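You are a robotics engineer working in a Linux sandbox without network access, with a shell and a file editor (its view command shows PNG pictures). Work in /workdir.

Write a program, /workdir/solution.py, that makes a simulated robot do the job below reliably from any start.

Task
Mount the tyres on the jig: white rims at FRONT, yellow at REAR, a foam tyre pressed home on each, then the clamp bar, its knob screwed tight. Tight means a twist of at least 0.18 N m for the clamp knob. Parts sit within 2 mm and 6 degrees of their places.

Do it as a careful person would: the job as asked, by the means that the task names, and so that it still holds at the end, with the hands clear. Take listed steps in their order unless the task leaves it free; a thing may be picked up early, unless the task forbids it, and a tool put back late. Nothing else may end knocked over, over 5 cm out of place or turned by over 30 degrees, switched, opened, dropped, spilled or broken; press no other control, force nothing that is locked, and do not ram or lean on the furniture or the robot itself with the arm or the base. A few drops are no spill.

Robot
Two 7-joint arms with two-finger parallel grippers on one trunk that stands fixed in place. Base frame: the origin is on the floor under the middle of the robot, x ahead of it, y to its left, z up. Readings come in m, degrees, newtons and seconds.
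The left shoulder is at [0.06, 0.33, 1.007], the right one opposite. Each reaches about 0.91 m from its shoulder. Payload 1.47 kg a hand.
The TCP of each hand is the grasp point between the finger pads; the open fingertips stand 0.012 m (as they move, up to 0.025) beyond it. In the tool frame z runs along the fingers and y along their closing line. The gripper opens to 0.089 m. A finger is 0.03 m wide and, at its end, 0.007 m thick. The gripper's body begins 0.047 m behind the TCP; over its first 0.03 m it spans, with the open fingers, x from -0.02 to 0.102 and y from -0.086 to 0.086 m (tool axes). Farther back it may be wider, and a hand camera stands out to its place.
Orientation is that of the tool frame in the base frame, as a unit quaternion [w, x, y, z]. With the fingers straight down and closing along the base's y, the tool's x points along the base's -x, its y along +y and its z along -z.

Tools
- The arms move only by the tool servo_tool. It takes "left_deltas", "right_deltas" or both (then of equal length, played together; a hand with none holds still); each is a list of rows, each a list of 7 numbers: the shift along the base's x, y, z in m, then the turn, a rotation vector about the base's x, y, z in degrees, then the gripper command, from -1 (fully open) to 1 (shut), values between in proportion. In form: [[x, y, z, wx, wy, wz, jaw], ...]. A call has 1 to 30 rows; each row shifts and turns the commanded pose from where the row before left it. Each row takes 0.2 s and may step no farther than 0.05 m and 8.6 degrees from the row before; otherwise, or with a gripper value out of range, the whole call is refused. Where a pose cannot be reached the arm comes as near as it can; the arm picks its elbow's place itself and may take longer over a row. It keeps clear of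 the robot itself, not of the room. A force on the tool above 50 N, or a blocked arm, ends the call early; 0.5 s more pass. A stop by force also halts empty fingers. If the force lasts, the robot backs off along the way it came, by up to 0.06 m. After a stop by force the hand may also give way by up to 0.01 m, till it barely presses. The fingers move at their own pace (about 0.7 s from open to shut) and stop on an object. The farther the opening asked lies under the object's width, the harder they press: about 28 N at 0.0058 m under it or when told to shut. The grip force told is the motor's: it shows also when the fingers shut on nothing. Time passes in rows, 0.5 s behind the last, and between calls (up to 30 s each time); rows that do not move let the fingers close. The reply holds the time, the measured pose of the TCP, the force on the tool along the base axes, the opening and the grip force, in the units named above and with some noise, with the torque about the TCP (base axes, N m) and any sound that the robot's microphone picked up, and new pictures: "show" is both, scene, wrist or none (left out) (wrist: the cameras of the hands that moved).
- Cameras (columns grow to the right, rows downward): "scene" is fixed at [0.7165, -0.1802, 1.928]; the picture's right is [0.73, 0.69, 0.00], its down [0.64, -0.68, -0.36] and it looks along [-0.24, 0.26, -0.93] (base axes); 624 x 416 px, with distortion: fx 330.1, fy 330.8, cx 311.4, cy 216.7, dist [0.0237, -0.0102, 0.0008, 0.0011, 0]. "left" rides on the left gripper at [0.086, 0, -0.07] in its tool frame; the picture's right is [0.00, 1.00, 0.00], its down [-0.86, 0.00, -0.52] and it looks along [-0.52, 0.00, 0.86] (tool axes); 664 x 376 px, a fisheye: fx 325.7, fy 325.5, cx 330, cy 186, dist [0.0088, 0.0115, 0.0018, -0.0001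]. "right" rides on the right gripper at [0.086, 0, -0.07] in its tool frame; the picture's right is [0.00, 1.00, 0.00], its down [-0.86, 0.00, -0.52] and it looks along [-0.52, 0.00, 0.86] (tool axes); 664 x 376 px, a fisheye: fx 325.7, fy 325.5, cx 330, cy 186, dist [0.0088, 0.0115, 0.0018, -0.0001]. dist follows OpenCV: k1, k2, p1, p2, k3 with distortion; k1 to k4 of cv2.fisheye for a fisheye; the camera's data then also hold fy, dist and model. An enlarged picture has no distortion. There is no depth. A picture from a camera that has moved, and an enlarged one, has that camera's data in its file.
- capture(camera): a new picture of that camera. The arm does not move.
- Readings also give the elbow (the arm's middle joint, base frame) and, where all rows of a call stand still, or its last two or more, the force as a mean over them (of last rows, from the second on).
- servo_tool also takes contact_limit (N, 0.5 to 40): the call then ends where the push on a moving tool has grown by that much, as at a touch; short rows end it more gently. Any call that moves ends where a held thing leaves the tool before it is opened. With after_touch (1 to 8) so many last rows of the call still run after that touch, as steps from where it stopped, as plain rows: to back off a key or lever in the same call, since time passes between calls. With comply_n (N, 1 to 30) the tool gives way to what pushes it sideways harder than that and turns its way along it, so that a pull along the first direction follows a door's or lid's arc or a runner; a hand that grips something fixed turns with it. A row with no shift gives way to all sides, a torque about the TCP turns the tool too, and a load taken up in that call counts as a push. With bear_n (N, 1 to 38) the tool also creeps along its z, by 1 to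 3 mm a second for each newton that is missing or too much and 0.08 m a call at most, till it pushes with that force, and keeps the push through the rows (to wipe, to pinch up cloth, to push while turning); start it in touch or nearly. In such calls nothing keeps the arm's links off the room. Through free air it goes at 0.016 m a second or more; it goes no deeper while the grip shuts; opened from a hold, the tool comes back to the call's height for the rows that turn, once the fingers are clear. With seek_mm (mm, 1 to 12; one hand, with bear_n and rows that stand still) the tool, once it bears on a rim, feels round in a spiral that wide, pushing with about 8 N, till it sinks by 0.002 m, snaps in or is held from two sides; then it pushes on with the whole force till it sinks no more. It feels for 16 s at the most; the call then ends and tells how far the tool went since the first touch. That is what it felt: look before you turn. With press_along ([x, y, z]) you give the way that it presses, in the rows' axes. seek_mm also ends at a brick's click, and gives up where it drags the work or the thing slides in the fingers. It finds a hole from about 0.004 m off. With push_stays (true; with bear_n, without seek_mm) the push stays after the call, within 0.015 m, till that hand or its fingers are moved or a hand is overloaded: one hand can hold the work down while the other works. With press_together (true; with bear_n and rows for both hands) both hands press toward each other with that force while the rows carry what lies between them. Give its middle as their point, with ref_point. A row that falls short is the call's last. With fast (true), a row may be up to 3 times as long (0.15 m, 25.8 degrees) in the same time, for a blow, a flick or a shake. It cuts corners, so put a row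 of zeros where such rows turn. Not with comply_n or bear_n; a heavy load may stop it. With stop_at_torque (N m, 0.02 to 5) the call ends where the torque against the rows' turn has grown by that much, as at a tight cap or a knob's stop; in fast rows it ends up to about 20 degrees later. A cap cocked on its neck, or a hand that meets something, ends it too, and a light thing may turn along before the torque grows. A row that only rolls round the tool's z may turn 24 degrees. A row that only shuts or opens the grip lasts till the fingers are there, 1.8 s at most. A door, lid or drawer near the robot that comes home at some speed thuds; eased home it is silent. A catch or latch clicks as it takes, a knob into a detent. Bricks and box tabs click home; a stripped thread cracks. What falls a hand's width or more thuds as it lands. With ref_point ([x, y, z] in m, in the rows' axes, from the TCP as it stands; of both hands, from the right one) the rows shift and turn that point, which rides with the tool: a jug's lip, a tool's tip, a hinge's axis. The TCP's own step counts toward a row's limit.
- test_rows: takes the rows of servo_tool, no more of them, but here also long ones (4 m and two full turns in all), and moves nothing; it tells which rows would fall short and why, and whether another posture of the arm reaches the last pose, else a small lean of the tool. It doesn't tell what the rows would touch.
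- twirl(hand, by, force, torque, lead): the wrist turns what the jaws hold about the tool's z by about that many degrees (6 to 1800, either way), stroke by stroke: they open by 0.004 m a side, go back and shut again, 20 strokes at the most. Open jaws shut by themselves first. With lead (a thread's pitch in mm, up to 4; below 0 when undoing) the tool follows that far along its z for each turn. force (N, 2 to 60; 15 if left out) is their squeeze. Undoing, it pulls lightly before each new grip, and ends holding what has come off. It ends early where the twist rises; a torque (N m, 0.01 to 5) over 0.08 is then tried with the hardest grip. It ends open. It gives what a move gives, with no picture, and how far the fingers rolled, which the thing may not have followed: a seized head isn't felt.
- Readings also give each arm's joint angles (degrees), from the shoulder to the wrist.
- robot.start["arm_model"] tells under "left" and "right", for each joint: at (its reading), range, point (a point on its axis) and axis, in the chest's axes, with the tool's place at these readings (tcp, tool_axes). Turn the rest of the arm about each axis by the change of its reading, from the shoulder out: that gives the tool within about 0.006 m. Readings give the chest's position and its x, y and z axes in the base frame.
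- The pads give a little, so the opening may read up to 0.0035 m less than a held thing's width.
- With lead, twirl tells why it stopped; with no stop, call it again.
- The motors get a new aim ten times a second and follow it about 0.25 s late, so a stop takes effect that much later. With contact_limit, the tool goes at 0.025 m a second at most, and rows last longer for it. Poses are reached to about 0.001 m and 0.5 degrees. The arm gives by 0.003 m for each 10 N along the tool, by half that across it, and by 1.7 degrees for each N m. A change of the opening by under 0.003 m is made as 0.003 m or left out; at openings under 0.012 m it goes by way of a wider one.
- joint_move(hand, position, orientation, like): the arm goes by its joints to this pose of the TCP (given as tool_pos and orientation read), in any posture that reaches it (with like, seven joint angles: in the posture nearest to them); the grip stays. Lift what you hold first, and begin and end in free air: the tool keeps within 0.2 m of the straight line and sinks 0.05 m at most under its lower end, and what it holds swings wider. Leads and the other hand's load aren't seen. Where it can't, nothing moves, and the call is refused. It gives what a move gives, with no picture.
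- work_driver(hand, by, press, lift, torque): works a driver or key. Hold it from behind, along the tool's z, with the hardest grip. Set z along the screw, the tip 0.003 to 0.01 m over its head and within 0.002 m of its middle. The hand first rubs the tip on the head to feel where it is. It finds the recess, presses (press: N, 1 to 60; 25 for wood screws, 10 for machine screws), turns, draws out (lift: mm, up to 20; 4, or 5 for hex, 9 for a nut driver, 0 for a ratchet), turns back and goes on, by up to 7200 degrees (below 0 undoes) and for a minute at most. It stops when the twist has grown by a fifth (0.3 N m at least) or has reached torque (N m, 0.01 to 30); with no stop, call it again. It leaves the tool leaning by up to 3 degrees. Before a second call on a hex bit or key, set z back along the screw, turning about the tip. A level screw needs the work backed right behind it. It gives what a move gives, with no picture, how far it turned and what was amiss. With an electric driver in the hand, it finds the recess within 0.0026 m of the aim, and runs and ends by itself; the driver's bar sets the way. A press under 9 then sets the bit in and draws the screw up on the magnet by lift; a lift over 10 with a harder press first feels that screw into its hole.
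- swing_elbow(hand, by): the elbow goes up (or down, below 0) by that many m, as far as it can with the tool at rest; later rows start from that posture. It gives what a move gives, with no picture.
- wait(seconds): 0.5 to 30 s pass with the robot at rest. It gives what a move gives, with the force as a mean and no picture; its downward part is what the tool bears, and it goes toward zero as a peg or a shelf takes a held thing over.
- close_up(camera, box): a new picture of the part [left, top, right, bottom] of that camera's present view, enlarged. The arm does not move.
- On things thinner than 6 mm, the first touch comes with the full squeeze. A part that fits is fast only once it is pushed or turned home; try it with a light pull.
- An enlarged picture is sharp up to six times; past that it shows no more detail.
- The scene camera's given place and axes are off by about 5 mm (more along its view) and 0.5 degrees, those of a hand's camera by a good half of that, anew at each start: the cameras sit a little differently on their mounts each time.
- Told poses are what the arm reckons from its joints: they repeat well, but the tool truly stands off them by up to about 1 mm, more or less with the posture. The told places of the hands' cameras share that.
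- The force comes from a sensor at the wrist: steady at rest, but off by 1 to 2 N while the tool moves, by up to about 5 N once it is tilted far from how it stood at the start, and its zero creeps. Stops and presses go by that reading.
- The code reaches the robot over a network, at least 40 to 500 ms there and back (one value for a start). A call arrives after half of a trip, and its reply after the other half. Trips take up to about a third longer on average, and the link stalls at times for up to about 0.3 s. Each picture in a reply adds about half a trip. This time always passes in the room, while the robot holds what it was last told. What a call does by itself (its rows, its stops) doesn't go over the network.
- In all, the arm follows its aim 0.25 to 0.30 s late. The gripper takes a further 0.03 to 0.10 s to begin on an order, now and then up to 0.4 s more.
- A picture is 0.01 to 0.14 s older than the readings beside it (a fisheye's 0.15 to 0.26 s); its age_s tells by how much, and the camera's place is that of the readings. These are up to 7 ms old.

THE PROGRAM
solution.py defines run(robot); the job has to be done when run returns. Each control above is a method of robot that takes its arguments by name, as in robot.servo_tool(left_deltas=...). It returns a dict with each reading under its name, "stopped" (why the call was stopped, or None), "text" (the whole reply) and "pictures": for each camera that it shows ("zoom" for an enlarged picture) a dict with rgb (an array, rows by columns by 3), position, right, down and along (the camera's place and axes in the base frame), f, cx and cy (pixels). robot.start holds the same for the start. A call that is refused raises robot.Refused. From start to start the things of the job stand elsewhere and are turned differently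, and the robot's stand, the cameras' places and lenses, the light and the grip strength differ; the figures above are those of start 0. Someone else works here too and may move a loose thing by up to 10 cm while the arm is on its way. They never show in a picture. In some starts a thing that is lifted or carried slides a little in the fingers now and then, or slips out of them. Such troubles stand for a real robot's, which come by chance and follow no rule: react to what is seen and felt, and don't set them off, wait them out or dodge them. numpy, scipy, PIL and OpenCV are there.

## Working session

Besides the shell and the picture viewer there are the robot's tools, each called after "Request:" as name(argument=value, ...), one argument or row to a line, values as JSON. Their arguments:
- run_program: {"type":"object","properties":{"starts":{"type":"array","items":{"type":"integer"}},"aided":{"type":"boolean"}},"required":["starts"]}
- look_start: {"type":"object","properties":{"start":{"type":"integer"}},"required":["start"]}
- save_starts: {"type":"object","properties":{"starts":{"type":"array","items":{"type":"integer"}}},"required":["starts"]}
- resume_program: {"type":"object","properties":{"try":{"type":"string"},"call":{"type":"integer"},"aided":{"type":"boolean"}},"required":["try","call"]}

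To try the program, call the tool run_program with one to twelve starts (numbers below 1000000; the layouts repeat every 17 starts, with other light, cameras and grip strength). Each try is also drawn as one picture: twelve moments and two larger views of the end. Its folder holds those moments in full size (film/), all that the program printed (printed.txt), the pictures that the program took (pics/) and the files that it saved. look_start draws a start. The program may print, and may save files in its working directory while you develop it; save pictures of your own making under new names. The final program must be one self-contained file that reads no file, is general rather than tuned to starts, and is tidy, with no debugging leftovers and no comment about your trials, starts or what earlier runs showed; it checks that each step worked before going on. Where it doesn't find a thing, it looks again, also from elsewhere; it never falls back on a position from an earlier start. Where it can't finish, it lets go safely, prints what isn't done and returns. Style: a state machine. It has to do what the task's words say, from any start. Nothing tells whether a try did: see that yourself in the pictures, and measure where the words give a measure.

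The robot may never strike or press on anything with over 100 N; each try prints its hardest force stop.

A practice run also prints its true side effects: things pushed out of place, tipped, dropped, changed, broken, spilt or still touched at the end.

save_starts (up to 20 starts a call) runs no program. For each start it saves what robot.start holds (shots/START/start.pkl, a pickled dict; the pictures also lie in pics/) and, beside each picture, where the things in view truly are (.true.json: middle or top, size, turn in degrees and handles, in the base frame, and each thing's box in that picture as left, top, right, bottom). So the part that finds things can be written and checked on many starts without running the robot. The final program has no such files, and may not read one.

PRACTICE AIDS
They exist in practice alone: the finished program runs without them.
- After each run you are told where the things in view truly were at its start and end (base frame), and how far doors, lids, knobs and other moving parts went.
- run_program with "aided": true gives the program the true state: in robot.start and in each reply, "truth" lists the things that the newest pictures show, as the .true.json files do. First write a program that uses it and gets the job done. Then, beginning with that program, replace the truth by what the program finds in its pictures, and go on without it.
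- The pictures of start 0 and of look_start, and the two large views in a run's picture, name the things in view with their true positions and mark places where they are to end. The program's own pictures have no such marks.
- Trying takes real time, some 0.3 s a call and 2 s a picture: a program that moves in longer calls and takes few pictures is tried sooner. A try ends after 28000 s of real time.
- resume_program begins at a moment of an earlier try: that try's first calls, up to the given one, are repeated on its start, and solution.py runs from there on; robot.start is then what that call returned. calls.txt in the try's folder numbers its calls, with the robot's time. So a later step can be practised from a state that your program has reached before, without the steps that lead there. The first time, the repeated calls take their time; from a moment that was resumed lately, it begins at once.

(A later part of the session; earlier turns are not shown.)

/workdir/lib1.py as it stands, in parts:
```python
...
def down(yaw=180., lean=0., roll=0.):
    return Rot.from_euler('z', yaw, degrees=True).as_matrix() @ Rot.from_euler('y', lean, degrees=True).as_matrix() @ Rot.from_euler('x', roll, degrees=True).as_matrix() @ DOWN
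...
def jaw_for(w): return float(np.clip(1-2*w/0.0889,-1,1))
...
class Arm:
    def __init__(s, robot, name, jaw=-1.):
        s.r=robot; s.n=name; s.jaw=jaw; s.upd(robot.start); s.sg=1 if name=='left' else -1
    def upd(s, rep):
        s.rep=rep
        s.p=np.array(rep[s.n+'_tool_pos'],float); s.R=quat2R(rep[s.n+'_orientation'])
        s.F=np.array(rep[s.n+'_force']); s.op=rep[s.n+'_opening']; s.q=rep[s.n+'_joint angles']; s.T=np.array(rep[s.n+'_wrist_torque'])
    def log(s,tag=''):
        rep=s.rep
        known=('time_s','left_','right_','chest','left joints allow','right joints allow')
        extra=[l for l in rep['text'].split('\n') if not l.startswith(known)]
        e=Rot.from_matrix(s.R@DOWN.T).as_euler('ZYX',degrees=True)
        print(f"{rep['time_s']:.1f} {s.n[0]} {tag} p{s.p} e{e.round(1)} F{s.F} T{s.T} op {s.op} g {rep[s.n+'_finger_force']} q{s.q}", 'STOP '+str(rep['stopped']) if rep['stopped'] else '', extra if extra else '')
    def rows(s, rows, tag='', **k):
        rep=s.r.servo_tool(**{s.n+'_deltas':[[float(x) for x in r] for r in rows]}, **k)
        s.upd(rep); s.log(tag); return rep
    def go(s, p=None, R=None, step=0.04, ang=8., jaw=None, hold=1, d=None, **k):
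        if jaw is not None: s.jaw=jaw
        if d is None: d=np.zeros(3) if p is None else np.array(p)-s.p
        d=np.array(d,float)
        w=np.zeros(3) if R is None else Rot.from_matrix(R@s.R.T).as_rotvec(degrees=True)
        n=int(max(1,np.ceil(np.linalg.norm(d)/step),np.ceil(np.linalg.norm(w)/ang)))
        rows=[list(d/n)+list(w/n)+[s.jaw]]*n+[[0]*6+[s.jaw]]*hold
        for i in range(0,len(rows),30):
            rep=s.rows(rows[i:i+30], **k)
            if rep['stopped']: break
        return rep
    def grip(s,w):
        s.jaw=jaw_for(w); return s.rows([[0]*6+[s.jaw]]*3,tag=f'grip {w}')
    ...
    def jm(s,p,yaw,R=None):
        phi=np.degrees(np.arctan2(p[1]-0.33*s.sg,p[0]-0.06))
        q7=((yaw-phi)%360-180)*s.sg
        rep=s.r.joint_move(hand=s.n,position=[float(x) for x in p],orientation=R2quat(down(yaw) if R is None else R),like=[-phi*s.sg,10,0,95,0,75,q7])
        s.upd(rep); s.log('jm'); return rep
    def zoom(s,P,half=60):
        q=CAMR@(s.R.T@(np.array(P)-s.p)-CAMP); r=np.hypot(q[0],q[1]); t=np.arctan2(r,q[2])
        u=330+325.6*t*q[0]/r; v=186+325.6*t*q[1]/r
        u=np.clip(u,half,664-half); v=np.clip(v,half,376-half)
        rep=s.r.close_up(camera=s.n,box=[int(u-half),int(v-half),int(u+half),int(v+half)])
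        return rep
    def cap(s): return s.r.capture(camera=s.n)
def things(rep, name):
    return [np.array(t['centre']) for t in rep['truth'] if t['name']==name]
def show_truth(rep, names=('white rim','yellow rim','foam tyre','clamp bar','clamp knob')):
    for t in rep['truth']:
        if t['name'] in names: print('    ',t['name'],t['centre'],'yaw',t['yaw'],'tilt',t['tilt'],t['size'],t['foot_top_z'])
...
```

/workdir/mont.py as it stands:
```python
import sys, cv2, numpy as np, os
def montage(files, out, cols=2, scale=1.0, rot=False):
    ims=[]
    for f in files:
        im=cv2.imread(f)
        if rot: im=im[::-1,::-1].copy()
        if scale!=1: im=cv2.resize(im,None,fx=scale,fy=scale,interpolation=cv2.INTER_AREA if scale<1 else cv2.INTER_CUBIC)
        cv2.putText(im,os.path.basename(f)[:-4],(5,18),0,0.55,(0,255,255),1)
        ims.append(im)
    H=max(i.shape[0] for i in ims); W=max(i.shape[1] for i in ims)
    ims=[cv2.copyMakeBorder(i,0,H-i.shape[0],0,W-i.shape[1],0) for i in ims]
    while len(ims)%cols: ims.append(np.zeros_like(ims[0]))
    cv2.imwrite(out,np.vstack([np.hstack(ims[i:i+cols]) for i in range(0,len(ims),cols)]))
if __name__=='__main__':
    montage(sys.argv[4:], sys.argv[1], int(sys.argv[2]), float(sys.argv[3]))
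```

Request:
resume_program(
  try="004_start3",
  call=48,
  aided=true,
)

```text
start 3: the program ran to its end; ended at 116 s after 38 calls; force stops 0; side effects: none; picture: runs/005_start3/film.png
truly, at the start (base frame, m): white rim middle [0.481, 0.198, 0.833], turned -97.0 degrees; white rim middle [0.618, 0.301, 0.833], turned -18.0 degrees; yellow rim middle [0.611, 0.438, 0.833], turned -55.0 degrees; yellow rim middle [0.466, 0.302, 0.833], turned -61.0 degrees; clamp bar middle [0.416, 0.056, 0.825], turned -89.0 degrees; foam tyre middle [0.487, -0.133, 0.832], turned -113.0 degrees; foam tyre middle [0.481, -0.276, 0.832], turned -123.0 degrees; foam tyre middle [0.617, -0.161, 0.832], turned -67.0 degrees; foam tyre middle [0.602, -0.287, 0.832], turned -85.0 degrees; clamp knob middle [0.479, 0.105, 0.83], turned 110.0 degrees; lid middle [0.77, 0.37, 0.983], turned -90.0 degrees; fuel bottle middle [0.77, 0.37, 0.904], turned -90.0 degrees
truly, at the end (base frame, m): white rim middle [0.585, 0.204, 0.845], turned -90.0 degrees; white rim middle [0.618, 0.301, 0.833], turned -18.0 degrees; yellow rim middle [0.611, 0.438, 0.833], turned -55.0 degrees; yellow rim middle [0.466, 0.302, 0.833], turned -61.0 degrees; clamp bar middle [0.416, 0.056, 0.825], turned -89.0 degrees; foam tyre middle [0.459, -0.175, 0.832], turned -115.0 degrees; foam tyre middle [0.481, -0.276, 0.832], turned -123.0 degrees; foam tyre middle [0.617, -0.161, 0.832], turned -67.0 degrees; foam tyre middle [0.602, -0.287, 0.832], turned -85.0 degrees; clamp knob middle [0.479, 0.105, 0.83], turned 110.0 degrees; receiver battery middle [0.89, -0.05, 0.827], turned -70.0 degrees; front foam wheel middle [0.716, -0.477, 0.85], turned -57.0 degrees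; front left steering knuckle middle [0.724, -0.472, 0.85], turned to -0.0 degrees (shut -18.0, open 18.0); front left suspension arm middle [0.752, -0.461, 0.841], turned to -0.0 degrees (shut 0.0, open 4.0); receiver battery middle [0.895, 0.025, 0.827], turned -105.0 degrees; small cross wrench middle [0.875, -0.334, 0.862], turned -137.0 degrees
truly, parts that move: front left steering knuckle turns from -18 (shut) to 18 (open) degrees: -0 at the start, -0 to -0 on the way, -0 at the end; front left suspension arm turns from 0 (shut) to 4 (open) degrees: -0 at the start, -0 to -0 on the way, -0 at the end; front right suspension arm turns from 0 (shut) to 4 (open) degrees: -0 at the start, -0 to -0 on the way, -0 at the end
89.7   0.2  -0.3] F[-0.1  0.2 -0.2] T[-0.02 -0.01  0.01] op 0.0621 g 0.0 q[11.1, 16.7, 2.8, 105.7, -1.1, 58.0, 104.7]  
     white rim [0.585, 0.204, 0.845] yaw -90.0 tilt 0 [0.054, 0.054, 0.026] [0.832, 0.858]
     white rim [0.618, 0.301, 0.833] yaw -18.0 tilt 0 [0.054, 0.054, 0.026] [0.82, 0.846]
96.3 l  p[0.5494 0.1    0.9298] e[-160.4   -0.     0.1] F[-0.1  0.3  0. ] T[-0.04 -0.01  0.  ] op 0.0801 g 0.0 q[12.1, 15.7, 14.4, 104.0, -4.3, 60.8, 47.7]  
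98.9 l  p[ 0.4869 -0.1333  0.892 ] e[-179.9    0.1    0.2] F[-0.2  0.2 -0.2] T[-0.04 -0.03 -0.01] op 0.0801 g 0.0 q[32.6, 36.5, 20.4, 80.5, -13.1, 65.1, 54.8]  
101.2 l  p[ 0.4876 -0.136   0.8565] e[179.9   0.5   1.1] F[-0.7 -2.1  7.7] T[-0.36 -0.01 -0.04] op 0.0816 g 3.4 q[32.5, 38.4, 19.9, 83.7, -13.7, 59.1, 55.1]  
103.0 l grip 0.064 p[ 0.4881 -0.1387  0.8624] e[-180.     0.3    1.9] F[-1.6 -3.4 14. ] T[-0.63  0.03 -0.03] op 0.0657 g 5.0 q[32.2, 38.1, 20.3, 83.5, -13.1, 59.0, 54.8]  
104.9 l grip 0.061 p[ 0.4879 -0.14    0.863 ] e[179.9   0.5   2.2] F[-0.9 -5.3 13.6] T[-0.61  0.02 -0.03] op 0.0627 g 5.8 q[32.2, 38.1, 20.3, 83.4, -13.2, 58.9, 54.8]  
106.5 l grip 0.058 p[ 0.488  -0.1412  0.8635] e[-179.9    0.5    2.4] F[-0.4 -7.3 13.4] T[-0.63  0.   -0.02] op 0.06 g 6.6 q[32.2, 38.1, 20.3, 83.3, -13.1, 58.8, 55.0]  
108.4 l grip 0.054 p[ 0.4881 -0.1423  0.8644] e[179.9   0.5   2.3] F[ 0.1 -8.2 14.6] T[-0.69  0.    0.01] op 0.0567 g 7.4 q[32.4, 38.3, 20.3, 82.8, -13.2, 59.2, 54.9]  
110.3 l grip 0.048 p[ 0.4885 -0.1429  0.866 ] e[-179.9    0.7    2.2] F[ 0.9 -9.3 15.4] T[-0.7  -0.01  0.01] op 0.0504 g 7.3 q[32.6, 38.3, 20.2, 82.7, -13.2, 59.3, 55.2]  
112.8 l grip 0.064 p[ 0.4884 -0.1427  0.866 ] e[-179.8    0.7    2.4] F[-0.1  0.2  0. ] T[-0.03 -0.02 -0.01] op 0.0636 g 0.0 q[32.5, 38.1, 20.1, 83.0, -13.1, 59.0, 55.1]  
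114.3 l grip 0.059 p[ 0.4884 -0.1427  0.866 ] e[-179.8    0.7    2.4] F[-0.2  0.3 -0.1] T[-0.04 -0.01  0.  ] op 0.0588 g 0.1 q[32.5, 38.1, 20.1, 83.0, -13.1, 59.0, 55.1]  
115.7 l  p[ 0.4858 -0.1228  0.9161] e[-179.8   -0.     0.3] F[0.  0.2 0. ] T[-0.02  0.    0.01] op 0.0588 g 0.1 q[31.7, 33.5, 20.4, 81.3, -11.8, 67.1, 53.7]  
     foam tyre [0.459, -0.175, 0.832] yaw -115.0 tilt 0 [0.062, 0.062, 0.024] [0.82, 0.844]
     foam tyre [0.481, -0.276, 0.832] yaw -123.0 tilt 0 [0.062, 0.062, 0.024] [0.82, 0.844]
     foam tyre [0.617, -0.161, 0.832] yaw -67.0 tilt 0 [0.062, 0.062, 0.024] [0.82, 0.844]
     foam tyre [0.602, -0.287, 0.832] yaw -85.0 tilt 0 [0.062, 0.062, 0.024] [0.82, 0.844]
```

```bash
cd /workdir; D=$(ls -d runs/* | tail -1); echo $D; head -18 $D/printed.txt | cut -c1-130; ls $D/pics | grep png | tr '\n' ' '; python3 mont.py v/a.png 3 0.7 $D/pics/*zoom.png
```

```text
runs/005_start3
70.3 l  p[0.5842 0.204  0.869 ] e[-119.8    0.1    0.1] F[ 0.1  0.2 -0.1] T[-0.03  0.02  0.  ] op 0.0621 g 0.1 q[6.7, 19.3, 7.4, 1
72.1 l grip 0.0 p[0.5847 0.2034 0.8696] e[-119.8    0.4   -0.2] F[1.4 0.1 0.9] T[-0.06 -0.05  0.  ] op 0.0501 g 27.7 q[7.0, 19.4, 
73.4 l  p[0.5851 0.2033 0.869 ] e[-119.8    0.4   -0.2] F[0.8 0.3 3.1] T[-0.04 -0.03  0.  ] op 0.0501 g 27.6 q[7.0, 19.6, 7.3, 108
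75.0 l  p[0.585  0.2032 0.869 ] e[-115.2    0.5    0.1] F[1.4 0.5 3.4] T[-0.02 -0.05  0.01] op 0.0501 g 28.4 q[7.7, 19.4, 6.6, 108
76.6 l  p[0.5851 0.2034 0.8689] e[-110.1    0.3    0. ] F[1.1 0.5 3.6] T[-0.04 -0.06  0.01] op 0.0501 g 27.8 q[8.2, 19.5, 5.9, 108
78.1 l  p[0.5851 0.2035 0.8687] e[-104.8    0.     0. ] F[1.4 0.6 3.4] T[-0.03 -0.05 -0.01] op 0.0501 g 27.8 q[8.8, 19.5, 5.2, 108
79.7 l  p[0.5851 0.2035 0.8685] e[-99.7   0.    0. ] F[2.3 0.1 2.2] T[ 0.   -0.11  0.01] op 0.0501 g 27.5 q[9.5, 19.5, 4.4, 108.7,
81.2 l  p[0.585  0.2038 0.8669] e[-94.6  -0.1  -0.2] F[1.4 0.3 0.2] T[-0.04 -0.05  0.  ] op 0.0501 g 27.4 q[10.1, 19.7, 3.7, 108.5
82.8 l  p[0.5849 0.2036 0.8672] e[-89.7  -0.1  -0.2] F[-0.3  0.3  0. ] T[-0.04 -0.04  0.  ] op 0.0501 g 27.9 q[10.8, 19.7, 3.0, 10
84.2 l  p[0.5849 0.2034 0.8654] e[-89.7  -0.1  -0.2] F[0.6 0.2 0.3] T[-0.02 -0.04  0.  ] op 0.0501 g 28.2 q[10.8, 19.8, 3.0, 108.7
85.6 l  p[0.5853 0.2033 0.8653] e[-89.7  -0.2  -0.1] F[-0.7  0.5  3.3] T[-0.06 -0.09  0.  ] op 0.0501 g 27.7 q[10.8, 19.8, 3.0, 10
86.9 l  p[0.5852 0.2033 0.8652] e[-89.7  -0.2   0.1] F[-1.2  1.1  6. ] T[-0.08 -0.15  0.  ] op 0.0501 g 27.9 q[10.8, 19.6, 3.0, 10
88.3 l  p[0.5852 0.2033 0.8649] e[-89.7  -0.2   0.3] F[-3.1  1.5  9.2] T[-0.04 -0.17  0.01] op 0.0501 g 27.9 q[10.8, 19.6, 2.9, 10
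89.6 l  p[0.5851 0.2033 0.8647] e[-89.7  -0.2   0.2] F[-4.7  1.9 12.6] T[-0.02 -0.09  0.  ] op 0.0501 g 28.0 q[10.8, 19.7, 2.9, 10
91.6 l grip 0.062 p[0.5855 0.2035 0.8643] e[-89.7  -0.2   0.2] F[-0.1  0.2  0. ] T[-0.04 -0.02  0.  ] op 0.0621 g 0.1 q[10.8, 19.7
92.9 l  p[0.5847 0.2036 0.9078] e[-89.7   0.2  -0.3] F[-0.1  0.2 -0.2] T[-0.02 -0.01  0.01] op 0.0621 g 0.0 q[11.1, 16.7, 2.8, 105
     white rim [0.585, 0.204, 0.845] yaw -90.0 tilt 0 [0.054, 0.054, 0.026] [0.832, 0.858]
     white rim [0.618, 0.301, 0.833] yaw -18.0 tilt 0 [0.054, 0.054, 0.026] [0.82, 0.846]
081_left.png 082_zoom.png 087_zoom.png 089_zoom.png 091_zoom.png 094_zoom.png 096_zoom.png 098_zoom.png 100_zoom.png 105_left.png 106_zoom.png 
```

View /workdir/v/a.png

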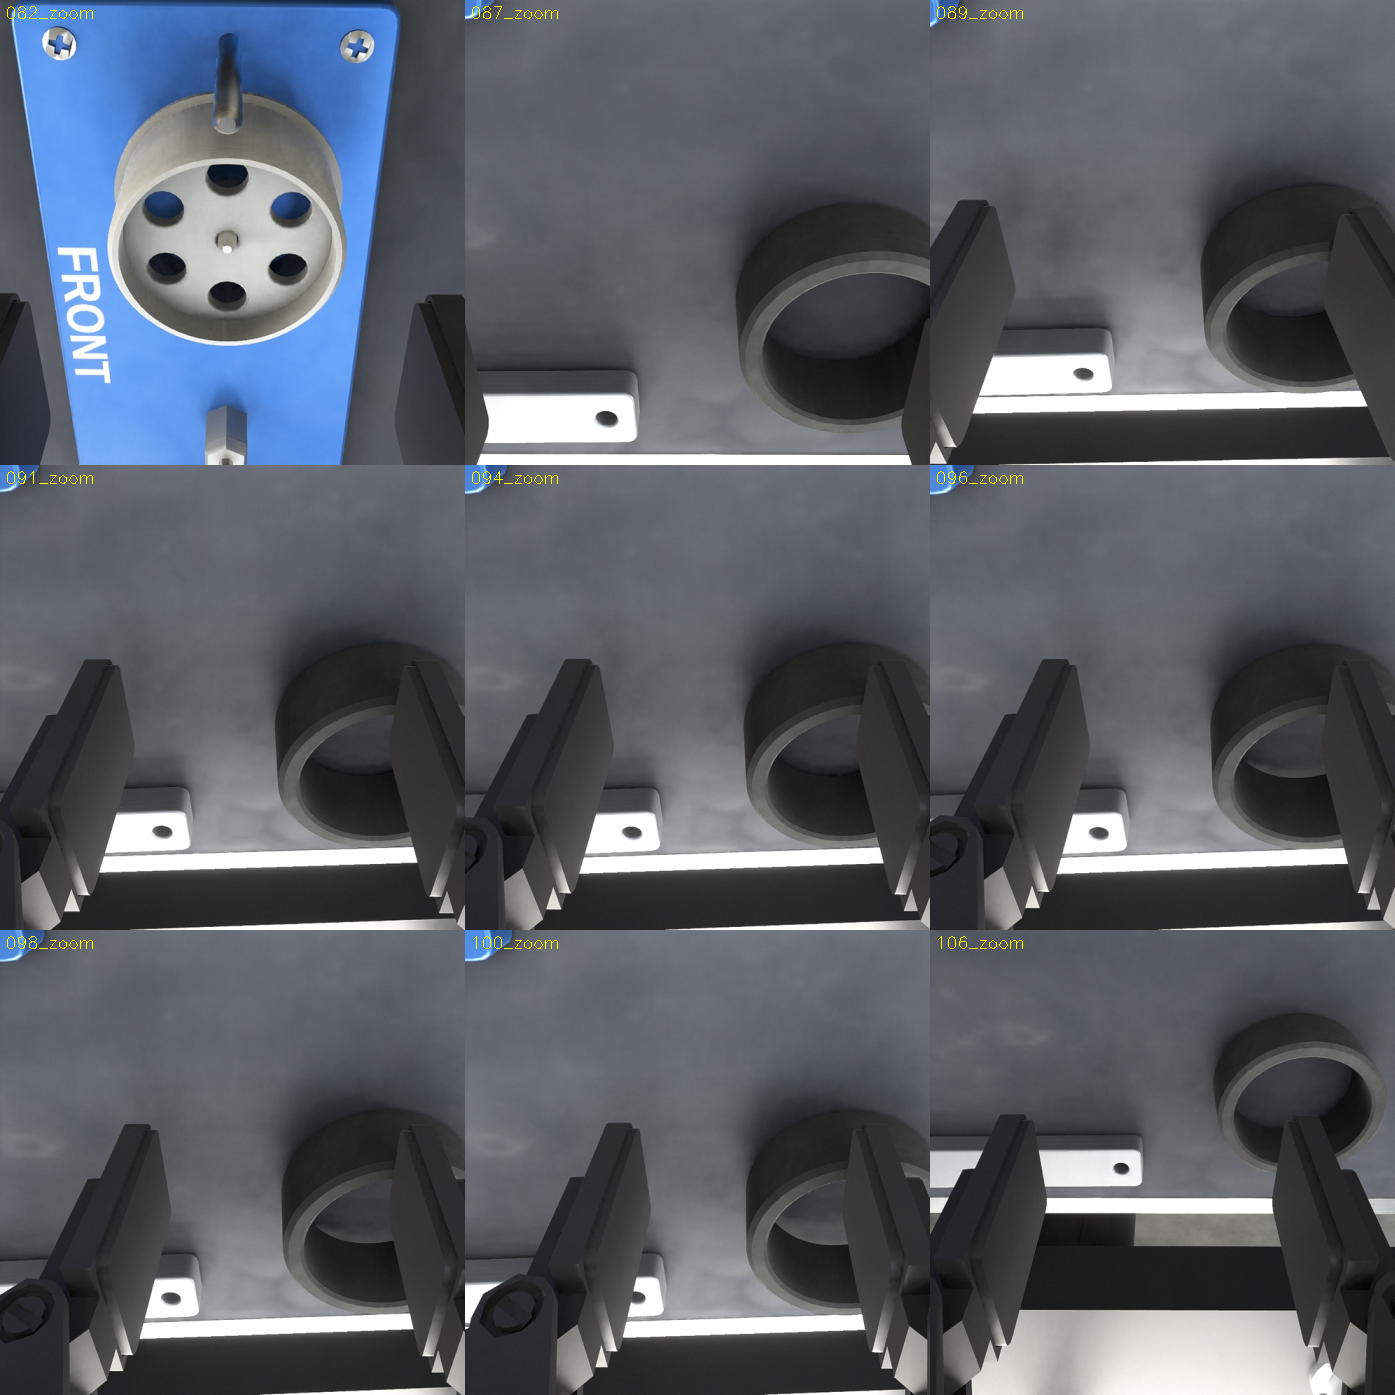

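```bash
cd /workdir; python3 - <<'EOF'
s=open('lib1.py').read()
s=s.replace("s.sg=1 if name=='left' else -1","s.sg=1 if name=='left' else -1; s.sync()\n    def sync(s): s.cp=s.p.copy(); s.cR=s.R.copy()")
s=s.replace("""        s.upd(rep); s.log(tag); return rep""","""        for r in rows:
            s.cp=s.cp+np.array(r[:3]); s.cR=Rot.from_rotvec(r[3:6],degrees=True).as_matrix()@s.cR
        s.upd(rep); s.log(tag)
        if rep['stopped'] or 'bear_n' in k: s.sync()
        return rep""")
s=s.replace("np.array(p)-s.p\n        d=np.array(d,float)","np.array(p)-s.cp\n        d=np.array(d,float)").replace("Rot.from_matrix(R@s.R.T).as_rotvec(degrees=True)\n        n=int","Rot.from_matrix(R@s.cR.T).as_rotvec(degrees=True)\n        n=int")
s=s.replace("s.upd(rep); s.log('jm')","s.upd(rep); s.cp=np.array(p,float); s.cR=down(yaw) if R is None else R; s.log('jm')")
s=s.replace("""p{s.p} e{e.round(1)} F{s.F} T{s.T} op {s.op} g {rep[s.n+'_finger_force']} q{s.q}\"""","""p{s.p} e{e.round(1)} err{((s.p-s.cp)*1e3).round(1)}{Rot.from_matrix(s.R@s.cR.T).as_rotvec(degrees=True).round(1)} F{s.F} T{s.T} op {s.op} g {rep[s.n+'_finger_force']}\"""")
open('lib1.py','w').write(s)
EOF
cat lib1.py > solution.py; cat >> solution.py <<'EOF'

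def run(robot):
    L=Arm(robot,'left',jaw_for(0.062)); R=Arm(robot,'right')
    L.go(d=[0,0,0.04])
    rng=np.random.default_rng(0)
    for size,ang in ((0.0025,1.3),(0.005,2.5),(0.012,5)):
        print('size',size)
        for k in range(6):
            sg=(-1)**k
            L.rows([list(sg*size*(1+0.3*rng.random(3)))+list(sg*ang*(1+0.3*rng.random(3)))+[L.jaw]]+[[0]*6+[L.jaw]]*2)
    L.go([0.55,0.1,0.93],down(200),jaw=jaw_for(0.08))
    T=np.array([0.487,-0.133,0.832])
    L.go(T+[0,0,0.07],down(180))
    T=min(things(L.cap(),'foam tyre'),key=lambda t:np.linalg.norm(t-T))
    L.go(T+[0,0,0.07],down(180))
    L.zoom(T,110)
    L.go(T+[0,0,0.018],step=0.01)
    L.zoom(T,130)
    for w in (0.064,0.061,0.058,0.054,0.048):
        L.grip(w); L.zoom(T,130)
    L.grip(0.064); L.grip(0.059)
    L.go(T+[0,0,0.1]); show_truth(L.cap(),['foam tyre']); L.zoom(L.p-[0,0,0.02],130)
EOF
grep -n . runs/005_start3/calls.txt | sed -n 45,70p | tr '\n' ';'
```

```text
45:45 64.2 s close_up;46:46 66.7 s servo_tool;47:47 66.9 s capture;48:48 68.4 s servo_tool;49:49 70.3 s servo_tool;50:50 72.1 s servo_tool;51:51 73.4 s servo_tool;52:52 75.0 s servo_tool;53:53 76.6 s servo_tool;54:54 78.1 s servo_tool;55:55 79.7 s servo_tool;56:56 81.2 s servo_tool;57:57 82.8 s servo_tool;58:58 84.2 s servo_tool;59:59 85.6 s servo_tool;60:60 86.9 s servo_tool;61:61 88.3 s servo_tool;62:62 89.6 s servo_tool;63:63 91.6 s servo_tool;64:64 92.9 s servo_tool;65:65 93.2 s capture;66:66 93.5 s close_up;67:67 96.3 s servo_tool;68:68 98.9 s servo_tool;69:69 99.1 s close_up;70:70 101.2 s servo_tool;
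```

Request:
resume_program(
  try="005_start3",
  call=64,
  aided=true,
)

```text
start 3: the program crashed; ended at 111 s after 14 calls; force stops 0; side effects: none; picture: runs/006_start3/film.png
truly, at the start (base frame, m): white rim middle [0.481, 0.198, 0.833], turned -97.0 degrees; white rim middle [0.618, 0.301, 0.833], turned -18.0 degrees; yellow rim middle [0.611, 0.438, 0.833], turned -55.0 degrees; yellow rim middle [0.466, 0.302, 0.833], turned -61.0 degrees; clamp bar middle [0.416, 0.056, 0.825], turned -89.0 degrees; foam tyre middle [0.487, -0.133, 0.832], turned -113.0 degrees; foam tyre middle [0.481, -0.276, 0.832], turned -123.0 degrees; foam tyre middle [0.617, -0.161, 0.832], turned -67.0 degrees; foam tyre middle [0.602, -0.287, 0.832], turned -85.0 degrees; clamp knob middle [0.479, 0.105, 0.83], turned 110.0 degrees; lid middle [0.77, 0.37, 0.983], turned -90.0 degrees; fuel bottle middle [0.77, 0.37, 0.904], turned -90.0 degrees
truly, at the end (base frame, m): white rim middle [0.585, 0.204, 0.845], turned -90.0 degrees; white rim middle [0.618, 0.301, 0.833], turned -18.0 degrees; yellow rim middle [0.466, 0.302, 0.833], turned -61.0 degrees; clamp bar middle [0.416, 0.056, 0.825], turned -89.0 degrees; foam tyre middle [0.487, -0.133, 0.832], turned -113.0 degrees; foam tyre middle [0.481, -0.276, 0.832], turned -123.0 degrees; foam tyre middle [0.617, -0.161, 0.832], turned -67.0 degrees; foam tyre middle [0.602, -0.287, 0.832], turned -85.0 degrees; clamp knob middle [0.479, 0.105, 0.83], turned 110.0 degrees; lid middle [0.77, 0.37, 0.983], turned -90.0 degrees; fuel bottle middle [0.77, 0.37, 0.904], turned -90.0 degrees; lid middle [0.83, 0.29, 0.903], turned -90.0 degrees; shock oil bottle middle [0.83, 0.29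, 0.864], turned -90.0 degrees; lab beaker middle [0.86, 0.19, 0.867], turned -90.0 degrees; receiver battery middle [0.895, 0.025, 0.827], turned -105.0 degrees; battery charger cord middle [0.956, 0.27, 0.826]
.2042 0.9467] e[-89.6  -0.2  -0.4] err[-0.6  1.  -0.7][-0.   0.1 -0.3] F[-0.2  0.2  0. ] T[-0.03 -0.04  0.  ] op 0.0621 g 0.0  
98.1 l  p[0.5872 0.2062 0.9498] e[-87.8   1.4  -1.7] err[-0.9  0.5 -0.7][ 0.2 -0.3  0.1] F[-0.1  0.2  0. ] T[-0.04 -0.02  0.  ] op 0.0621 g 0.1  
99.5 l  p[0.5847 0.2033 0.9473] e[-89.4   0.   -0.3] err[-0.6  0.4 -0.6][ 0.2 -0.1  0. ] F[-0.1  0.2  0. ] T[-0.03 -0.01  0.01] op 0.0621 g 0.1  
100.9 l  p[0.5882 0.2066 0.9508] e[-88.    1.6  -1.6] err[-0.1  0.9 -0.4][ 0.1 -0.3 -0.2] F[-0.2  0.  -0.1] T[-0.02 -0.03  0.  ] op 0.0621 g 0.2  
102.2 l  p[0.5845 0.2038 0.9483] e[-89.2  -0.2  -0.2] err[-0.8  0.9 -0.3][-0.1 -0.3  0. ] F[-0.2  0.1  0. ] T[-0.02 -0.04  0.  ] op 0.0621 g 0.1  
size 0.005
103.6 l  p[0.5909 0.2098 0.9546] e[-87.1   2.5  -3. ] err[-0.1  0.6 -0.4][-0.3 -0.3 -0.5] F[-0.3  0.1 -0.2] T[-0.01 -0.05 -0.01] op 0.0621 g 0.0  
104.9 l  p[0.5845 0.2041 0.9486] e[-89.5  -0.3  -0.6] err[-0.6  0.4 -0.8][ 0.1 -0.1 -0. ] F[ 0.   0.2 -0.2] T[-0.02  0.    0.01] op 0.0621 g 0.1  
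106.3 l  p[0.5896 0.2102 0.9548] e[-87.    2.2  -3.5] err[-0.6  0.3 -0.8][-0.1 -0.3 -0. ] F[-0.2  0.2 -0.1] T[-0.03 -0.04  0.  ] op 0.0621 g 0.1  
107.8 l  p[0.5841 0.2051 0.9492] e[-89.5  -0.9  -1.4] err[-0.6  0.4 -0.7][-0.   0.1 -0. ] F[0.1 0.  0. ] T[0.   0.02 0.01] op 0.0621 g 0.0  
109.2 l  p[0.5897 0.2101 0.9541] e[-86.8   2.   -3.7] err[-0.7  0.1 -1. ][-0.1 -0.2 -0.3] F[-0.3  0.2  0. ] T[-0.04 -0.05  0.01] op 0.0621 g 0.1  
110.5 l  p[0.5842 0.204  0.9492] e[-89.7  -0.6  -1. ] err[-0.9  0.4 -0.3][-0.1  0.  -0. ] F[ 0.   0.2 -0.1] T[-0.04 -0.02  0.  ] op 0.0621 g 0.0  
size 0.012
Traceback (most recent call last):
  File "solution.py", line 81, in run
    L.rows([list(sg*size*(1+0.3*rng.random(3)))+list(sg*ang*(1+0.3*rng.random(3)))+[L.jaw]]+[[0]*6+[L.jaw]]*2)
    ~~~~~~^^^^^^^^^^^^^^^^^^^^^^^^^^^^^^^^^^^^^^^^^^^^^^^^^^^^^^^^^^^^^^^^^^^^^^^^^^^^^^^^^^^^^^^^^^^^^^^^^^^^
  File "solution.py", line 29, in rows
    rep=s.r.servo_tool(**{s.n+'_deltas':[[float(x) for x in r] for r in rows]}, **k)
Refused: row 1 steps farther than a row can; nothing moved
```

```bash
cd /workdir; D=$(ls -d runs/* | tail -1); echo $D; head -23 $D/printed.txt | cut -c1-105;  python3 mont.py v/a.png 3 0.7 $D/pics/*zoom.png
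```

```text
runs/006_start3
94.1 l  p[0.5852 0.2041 0.9479] e[-89.7   0.2  -0.2] err[0.3 0.6 0.1][ 0.  -0.2 -0. ] F[ 0.   0.  -0.1] T
size 0.0025
95.4 l  p[0.5874 0.2064 0.9497] e[-88.4   1.4  -1.5] err[-0.5  0.2 -0.6][-0.1 -0.4 -0.4] F[-0.3  0.1  0. 
96.8 l  p[0.5843 0.2042 0.9467] e[-89.6  -0.2  -0.4] err[-0.6  1.  -0.7][-0.   0.1 -0.3] F[-0.2  0.2  0. 
98.1 l  p[0.5872 0.2062 0.9498] e[-87.8   1.4  -1.7] err[-0.9  0.5 -0.7][ 0.2 -0.3  0.1] F[-0.1  0.2  0. 
99.5 l  p[0.5847 0.2033 0.9473] e[-89.4   0.   -0.3] err[-0.6  0.4 -0.6][ 0.2 -0.1  0. ] F[-0.1  0.2  0. 
100.9 l  p[0.5882 0.2066 0.9508] e[-88.    1.6  -1.6] err[-0.1  0.9 -0.4][ 0.1 -0.3 -0.2] F[-0.2  0.  -0.
102.2 l  p[0.5845 0.2038 0.9483] e[-89.2  -0.2  -0.2] err[-0.8  0.9 -0.3][-0.1 -0.3  0. ] F[-0.2  0.1  0.
size 0.005
103.6 l  p[0.5909 0.2098 0.9546] e[-87.1   2.5  -3. ] err[-0.1  0.6 -0.4][-0.3 -0.3 -0.5] F[-0.3  0.1 -0.
104.9 l  p[0.5845 0.2041 0.9486] e[-89.5  -0.3  -0.6] err[-0.6  0.4 -0.8][ 0.1 -0.1 -0. ] F[ 0.   0.2 -0.
106.3 l  p[0.5896 0.2102 0.9548] e[-87.    2.2  -3.5] err[-0.6  0.3 -0.8][-0.1 -0.3 -0. ] F[-0.2  0.2 -0.
107.8 l  p[0.5841 0.2051 0.9492] e[-89.5  -0.9  -1.4] err[-0.6  0.4 -0.7][-0.   0.1 -0. ] F[0.1 0.  0. ] 
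109.2 l  p[0.5897 0.2101 0.9541] e[-86.8   2.   -3.7] err[-0.7  0.1 -1. ][-0.1 -0.2 -0.3] F[-0.3  0.2  0.
110.5 l  p[0.5842 0.204  0.9492] e[-89.7  -0.6  -1. ] err[-0.9  0.4 -0.3][-0.1  0.  -0. ] F[ 0.   0.2 -0.
size 0.012
Traceback (most recent call last):
  File "solution.py", line 81, in run
    L.rows([list(sg*size*(1+0.3*rng.random(3)))+list(sg*ang*(1+0.3*rng.random(3)))+[L.jaw]]+[[0]*6+[L.jaw[ WARN:0@0.005] global loadsave.cpp:275 findDecoder imread_('runs/006_start3/pics/*zoom.png'): can't open/read file: check file path/integrity
Traceback (most recent call last):
  File "/workdir/mont.py", line 15, in <module>
    montage(sys.argv[4:], sys.argv[1], int(sys.argv[2]), float(sys.argv[3]))
    ~~~~~~~^^^^^^^^^^^^^^^^^^^^^^^^^^^^^^^^^^^^^^^^^^^^^^^^^^^^^^^^^^^^^^^^^
  File "/workdir/mont.py", line 7, in montage
    if scale!=1: im=cv2.resize(im,None,fx=scale,fy=scale,interpolation=cv2.INTER_AREA if scale<1 else cv2.INTER_CUBIC)
                    ~~~~~~~~~~^^^^^^^^^^^^^^^^^^^^^^^^^^^^^^^^^^^^^^^^^^^^^^^^^^^^^^^^^^^^^^^^^^^^^^^^^^^^^^^^^^^^^^^^
cv2.error: OpenCV(4.12.0) /io/opencv/modules/imgproc/src/resize.cpp:4208: error: (-215:Assertion failed) !ssize.empty() in function 'resize'
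```

View /workdir/v/a.png

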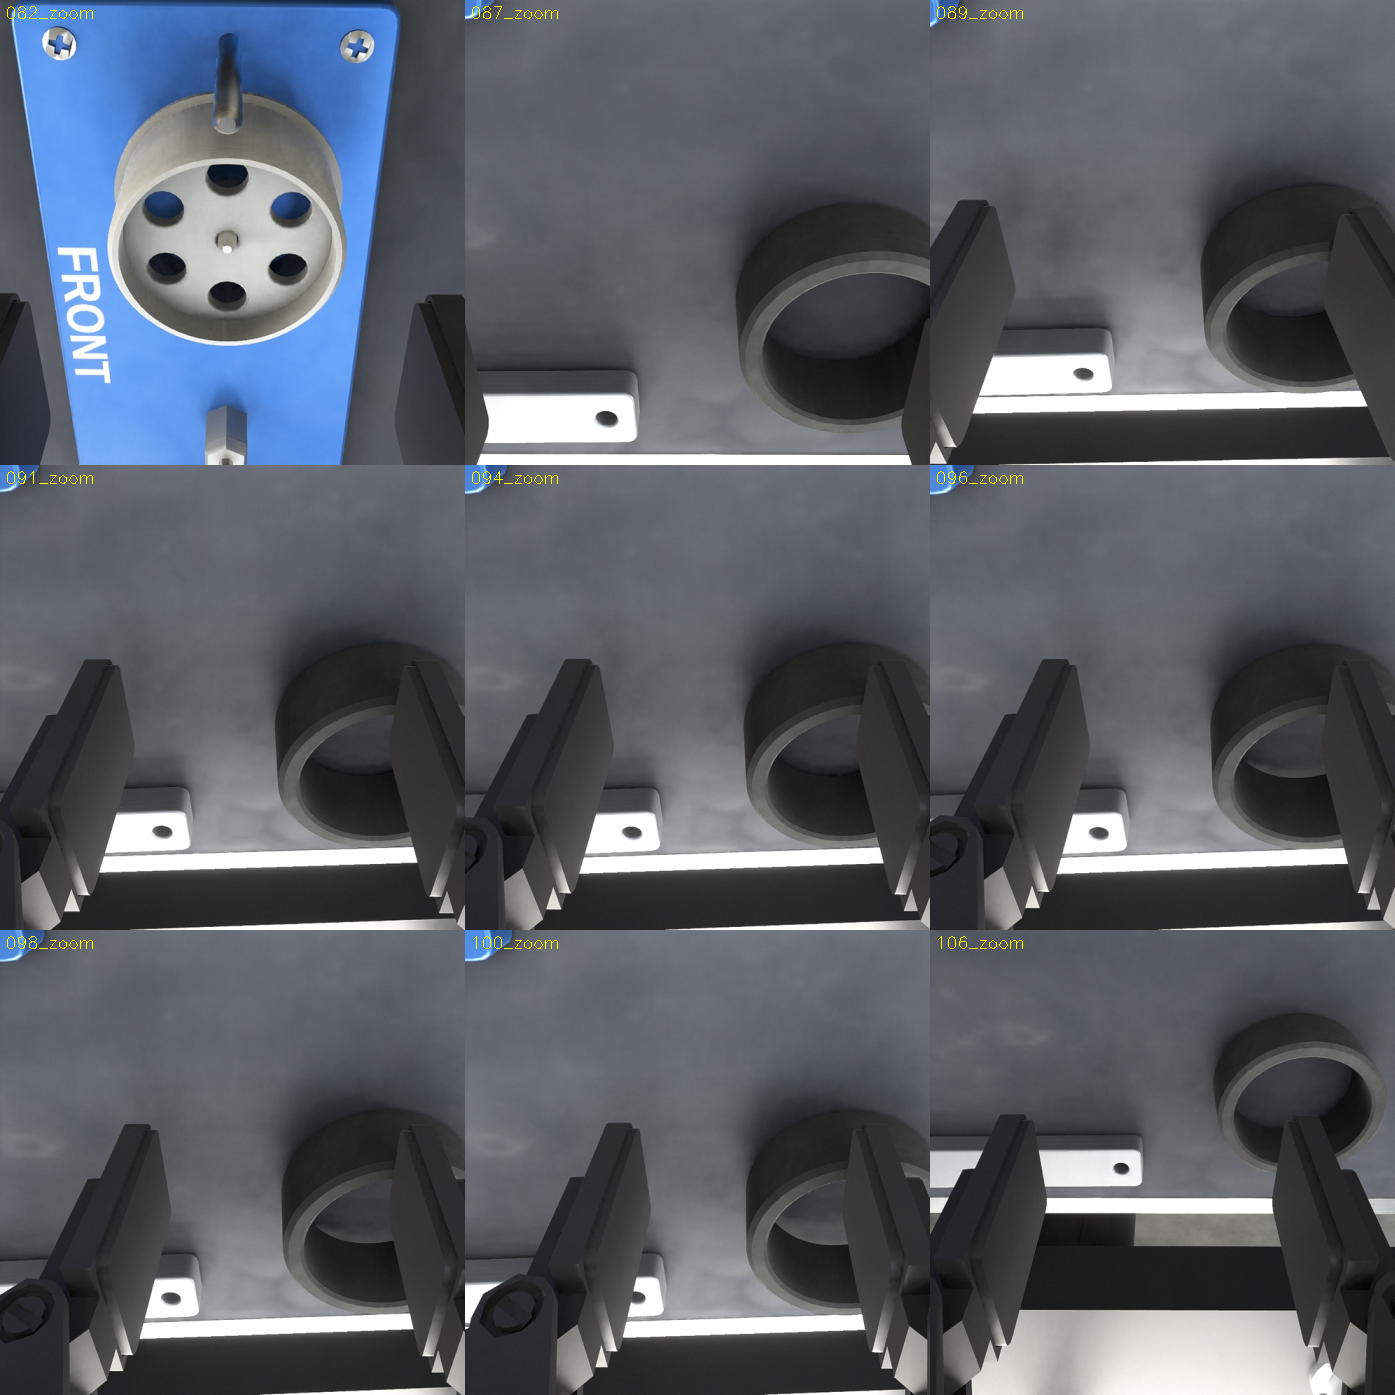

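```bash
cd /workdir; python3 - <<'EOF'
s=open('solution.py').read()
a=s.index("    rng=np.random"); b=s.index("    L.go([0.55,0.1,0.93]")
open('solution.py','w').write(s[:a]+s[b:])
EOF
```

```text
(no output)
```

Request:
resume_program(
  try="005_start3",
  call=64,
  aided=true,
)

```text
start 3: the program ran to its end; ended at 118 s after 23 calls; force stops 0; side effects: ty tyre0 is still touched; picture: runs/007_start3/film.png
truly, at the start (base frame, m): white rim middle [0.481, 0.198, 0.833], turned -97.0 degrees; white rim middle [0.618, 0.301, 0.833], turned -18.0 degrees; yellow rim middle [0.611, 0.438, 0.833], turned -55.0 degrees; yellow rim middle [0.466, 0.302, 0.833], turned -61.0 degrees; clamp bar middle [0.416, 0.056, 0.825], turned -89.0 degrees; foam tyre middle [0.487, -0.133, 0.832], turned -113.0 degrees; foam tyre middle [0.481, -0.276, 0.832], turned -123.0 degrees; foam tyre middle [0.617, -0.161, 0.832], turned -67.0 degrees; foam tyre middle [0.602, -0.287, 0.832], turned -85.0 degrees; clamp knob middle [0.479, 0.105, 0.83], turned 110.0 degrees; lid middle [0.77, 0.37, 0.983], turned -90.0 degrees; fuel bottle middle [0.77, 0.37, 0.904], turned -90.0 degrees
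truly, at the end (base frame, m): white rim middle [0.585, 0.204, 0.845], turned -90.0 degrees; white rim middle [0.618, 0.301, 0.833], turned -18.0 degrees; yellow rim middle [0.611, 0.438, 0.833], turned -55.0 degrees; yellow rim middle [0.466, 0.302, 0.833], turned -61.0 degrees; clamp bar middle [0.416, 0.056, 0.825], turned -89.0 degrees; foam tyre middle [0.459, -0.175, 0.914], turned -115.0 degrees; foam tyre middle [0.481, -0.276, 0.832], turned -123.0 degrees; foam tyre middle [0.617, -0.161, 0.832], turned -67.0 degrees; foam tyre middle [0.602, -0.287, 0.832], turned -85.0 degrees; clamp knob middle [0.479, 0.105, 0.83], turned 110.0 degrees; front foam wheel middle [0.716, -0.477, 0.85], turned -57.0 degrees; front left steering knuckle middle [0.724, -0.472, 0.85], turned to -0.0 degrees (shut -18.0, open 18.0); front left suspension arm middle [0.752, -0.461, 0.841], turned to -0.0 degrees (shut 0.0, open 4.0); front left tie rod middle [0.77, -0.482, 0.849], turned to 0.0 degrees (shut -20.0, open 20.0); front right suspension arm middle [0.824, -0.414, 0.841], turned to -0.0 degrees (shut 0.0, open 4.0); front right steering knuckle middle [0.843, -0.395, 0.85], turned to -0.0 degrees (shut -18.0, open 18.0)
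truly, parts that move: front left steering knuckle turns from -18 (shut) to 18 (open) degrees: -0 at the start, -0 to -0 on the way, -0 at the end; front left suspension arm turns from 0 (shut) to 4 (open) degrees: -0 at the start, -0 to -0 on the way, -0 at the end; front right suspension arm turns from 0 (shut) to 4 (open) degrees: -0 at the start, -0 to -0 on the way, -0 at the end; front left tie rod turns from -20 (shut) to 20 (open) degrees: 0 at the start, 0 to 0 on the way, 0 at the end; front right steering knuckle turns from -18 (shut) to 18 (open) degrees: -0 at the start, -0 to -0 on the way, -0 at the end
94.1 l  p[0.5852 0.2041 0.9479] e[-89.7   0.2  -0.2] err[0.3 0.6 0.1][ 0.  -0.2 -0. ] F[ 0.   0.  -0.1] T[0. 0. 0.] op 0.0621 g 0.0  
96.8 l  p[0.5499 0.1003 0.929 ] e[-160.1   -0.2    0.1] err[-0.1  0.3 -1. ][-0.2  0.2 -0.1] F[-0.1  0.4 -0.1] T[-0.06 -0.01  0.  ] op 0.0801 g 0.0  
99.2 l  p[ 0.4865 -0.1335  0.9008] e[179.8  -0.2   0.3] err[-0.5 -0.5 -1.2][-0.3  0.2 -0.2] F[-0.2  0.3  0. ] T[-0.06 -0.03  0.01] op 0.0801 g 0.1  
100.8 l  p[ 0.4584 -0.1754  0.901 ] e[179.9  -0.2   0.3] err[-0.6 -0.4 -1. ][-0.3  0.2 -0.1] F[-0.1  0.2 -0.2] T[-0.03 -0.01 -0.01] op 0.0801 g 0.2  
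103.3 l  p[ 0.4581 -0.1747  0.8484] e[179.9  -0.2   0.3] err[-0.9  0.3 -1.6][-0.3  0.2 -0.1] F[-0.3  0.  -0.1] T[ 0.   -0.03 -0.01] op 0.0801 g 0.2  
105.2 l grip 0.064 p[ 0.4581 -0.1748  0.8487] e[179.9  -0.2   0.5] err[-0.9  0.2 -1.3][-0.5  0.2 -0.1] F[-0.3  0.1  0. ] T[-0.01 -0.04  0.01] op 0.0639 g 0.0  
106.9 l grip 0.061 p[ 0.4581 -0.1748  0.8487] e[179.9  -0.2   0.5] err[-0.9  0.2 -1.3][-0.5  0.2 -0.1] F[-0.2  0.1 -0.1] T[-0.02 -0.01  0.01] op 0.0615 g 1.7  
108.5 l grip 0.058 p[ 0.4581 -0.1748  0.8488] e[179.9  -0.2   0.5] err[-0.9  0.2 -1.2][-0.5  0.2 -0.1] F[-0.2  0.1  0.1] T[-0.03  0.   -0.01] op 0.0615 g 9.8  
110.4 l grip 0.054 p[ 0.4581 -0.1748  0.8489] e[179.9  -0.2   0.5] err[-0.9  0.2 -1.1][-0.5  0.2 -0.1] F[-0.2  0.2  0.2] T[-0.02 -0.02  0.  ] op 0.0615 g 26.6  
112.1 l grip 0.048 p[ 0.4581 -0.1748  0.8489] e[179.9  -0.2   0.5] err[-0.9  0.2 -1.1][-0.5  0.2 -0.1] F[-0.2  0.1  0.2] T[-0.02 -0.02  0.  ] op 0.0615 g 27.0  
113.8 l grip 0.064 p[ 0.4581 -0.1748  0.8489] e[179.9  -0.2   0.5] err[-0.9  0.2 -1.1][-0.5  0.2 -0.1] F[-0.2  0.1 -0.1] T[-0.01 -0.03  0.01] op 0.0636 g 0.1  
115.4 l grip 0.059 p[ 0.4581 -0.1748  0.8488] e[179.9  -0.2   0.5] err[-0.9  0.2 -1.2][-0.5  0.2 -0.1] F[-0.1  0.1  0. ] T[ 0.   -0.01  0.  ] op 0.0615 g 7.4  
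117.0 l  p[ 0.4589 -0.1753  0.9311] e[179.9  -0.1   0.2] err[-0.1 -0.3 -0.9][-0.2  0.1 -0.1] F[-0.2  0.  -0.2] T[ 0.   -0.03  0.  ] op 0.0615 g 6.2  
     foam tyre [0.459, -0.175, 0.914] yaw -115.0 tilt 0 [0.062, 0.062, 0.024] [0.902, 0.926]
     foam tyre [0.481, -0.276, 0.832] yaw -123.0 tilt 0 [0.062, 0.062, 0.024] [0.82, 0.844]
     foam tyre [0.617, -0.161, 0.832] yaw -67.0 tilt 0 [0.062, 0.062, 0.024] [0.82, 0.844]
     foam tyre [0.602, -0.287, 0.832] yaw -85.0 tilt 0 [0.062, 0.062, 0.024] [0.82, 0.844]
```

```bash
cd /workdir; D=$(ls -d runs/* | tail -1); echo $D; rm v/a.png; python3 mont.py v/a.png 4 0.55 $D/pics/*zoom.png; tail -3 $D/calls.txt
```

```text
runs/007_start3
85 117.0 s servo_tool
86 117.2 s capture
87 117.5 s close_up
```

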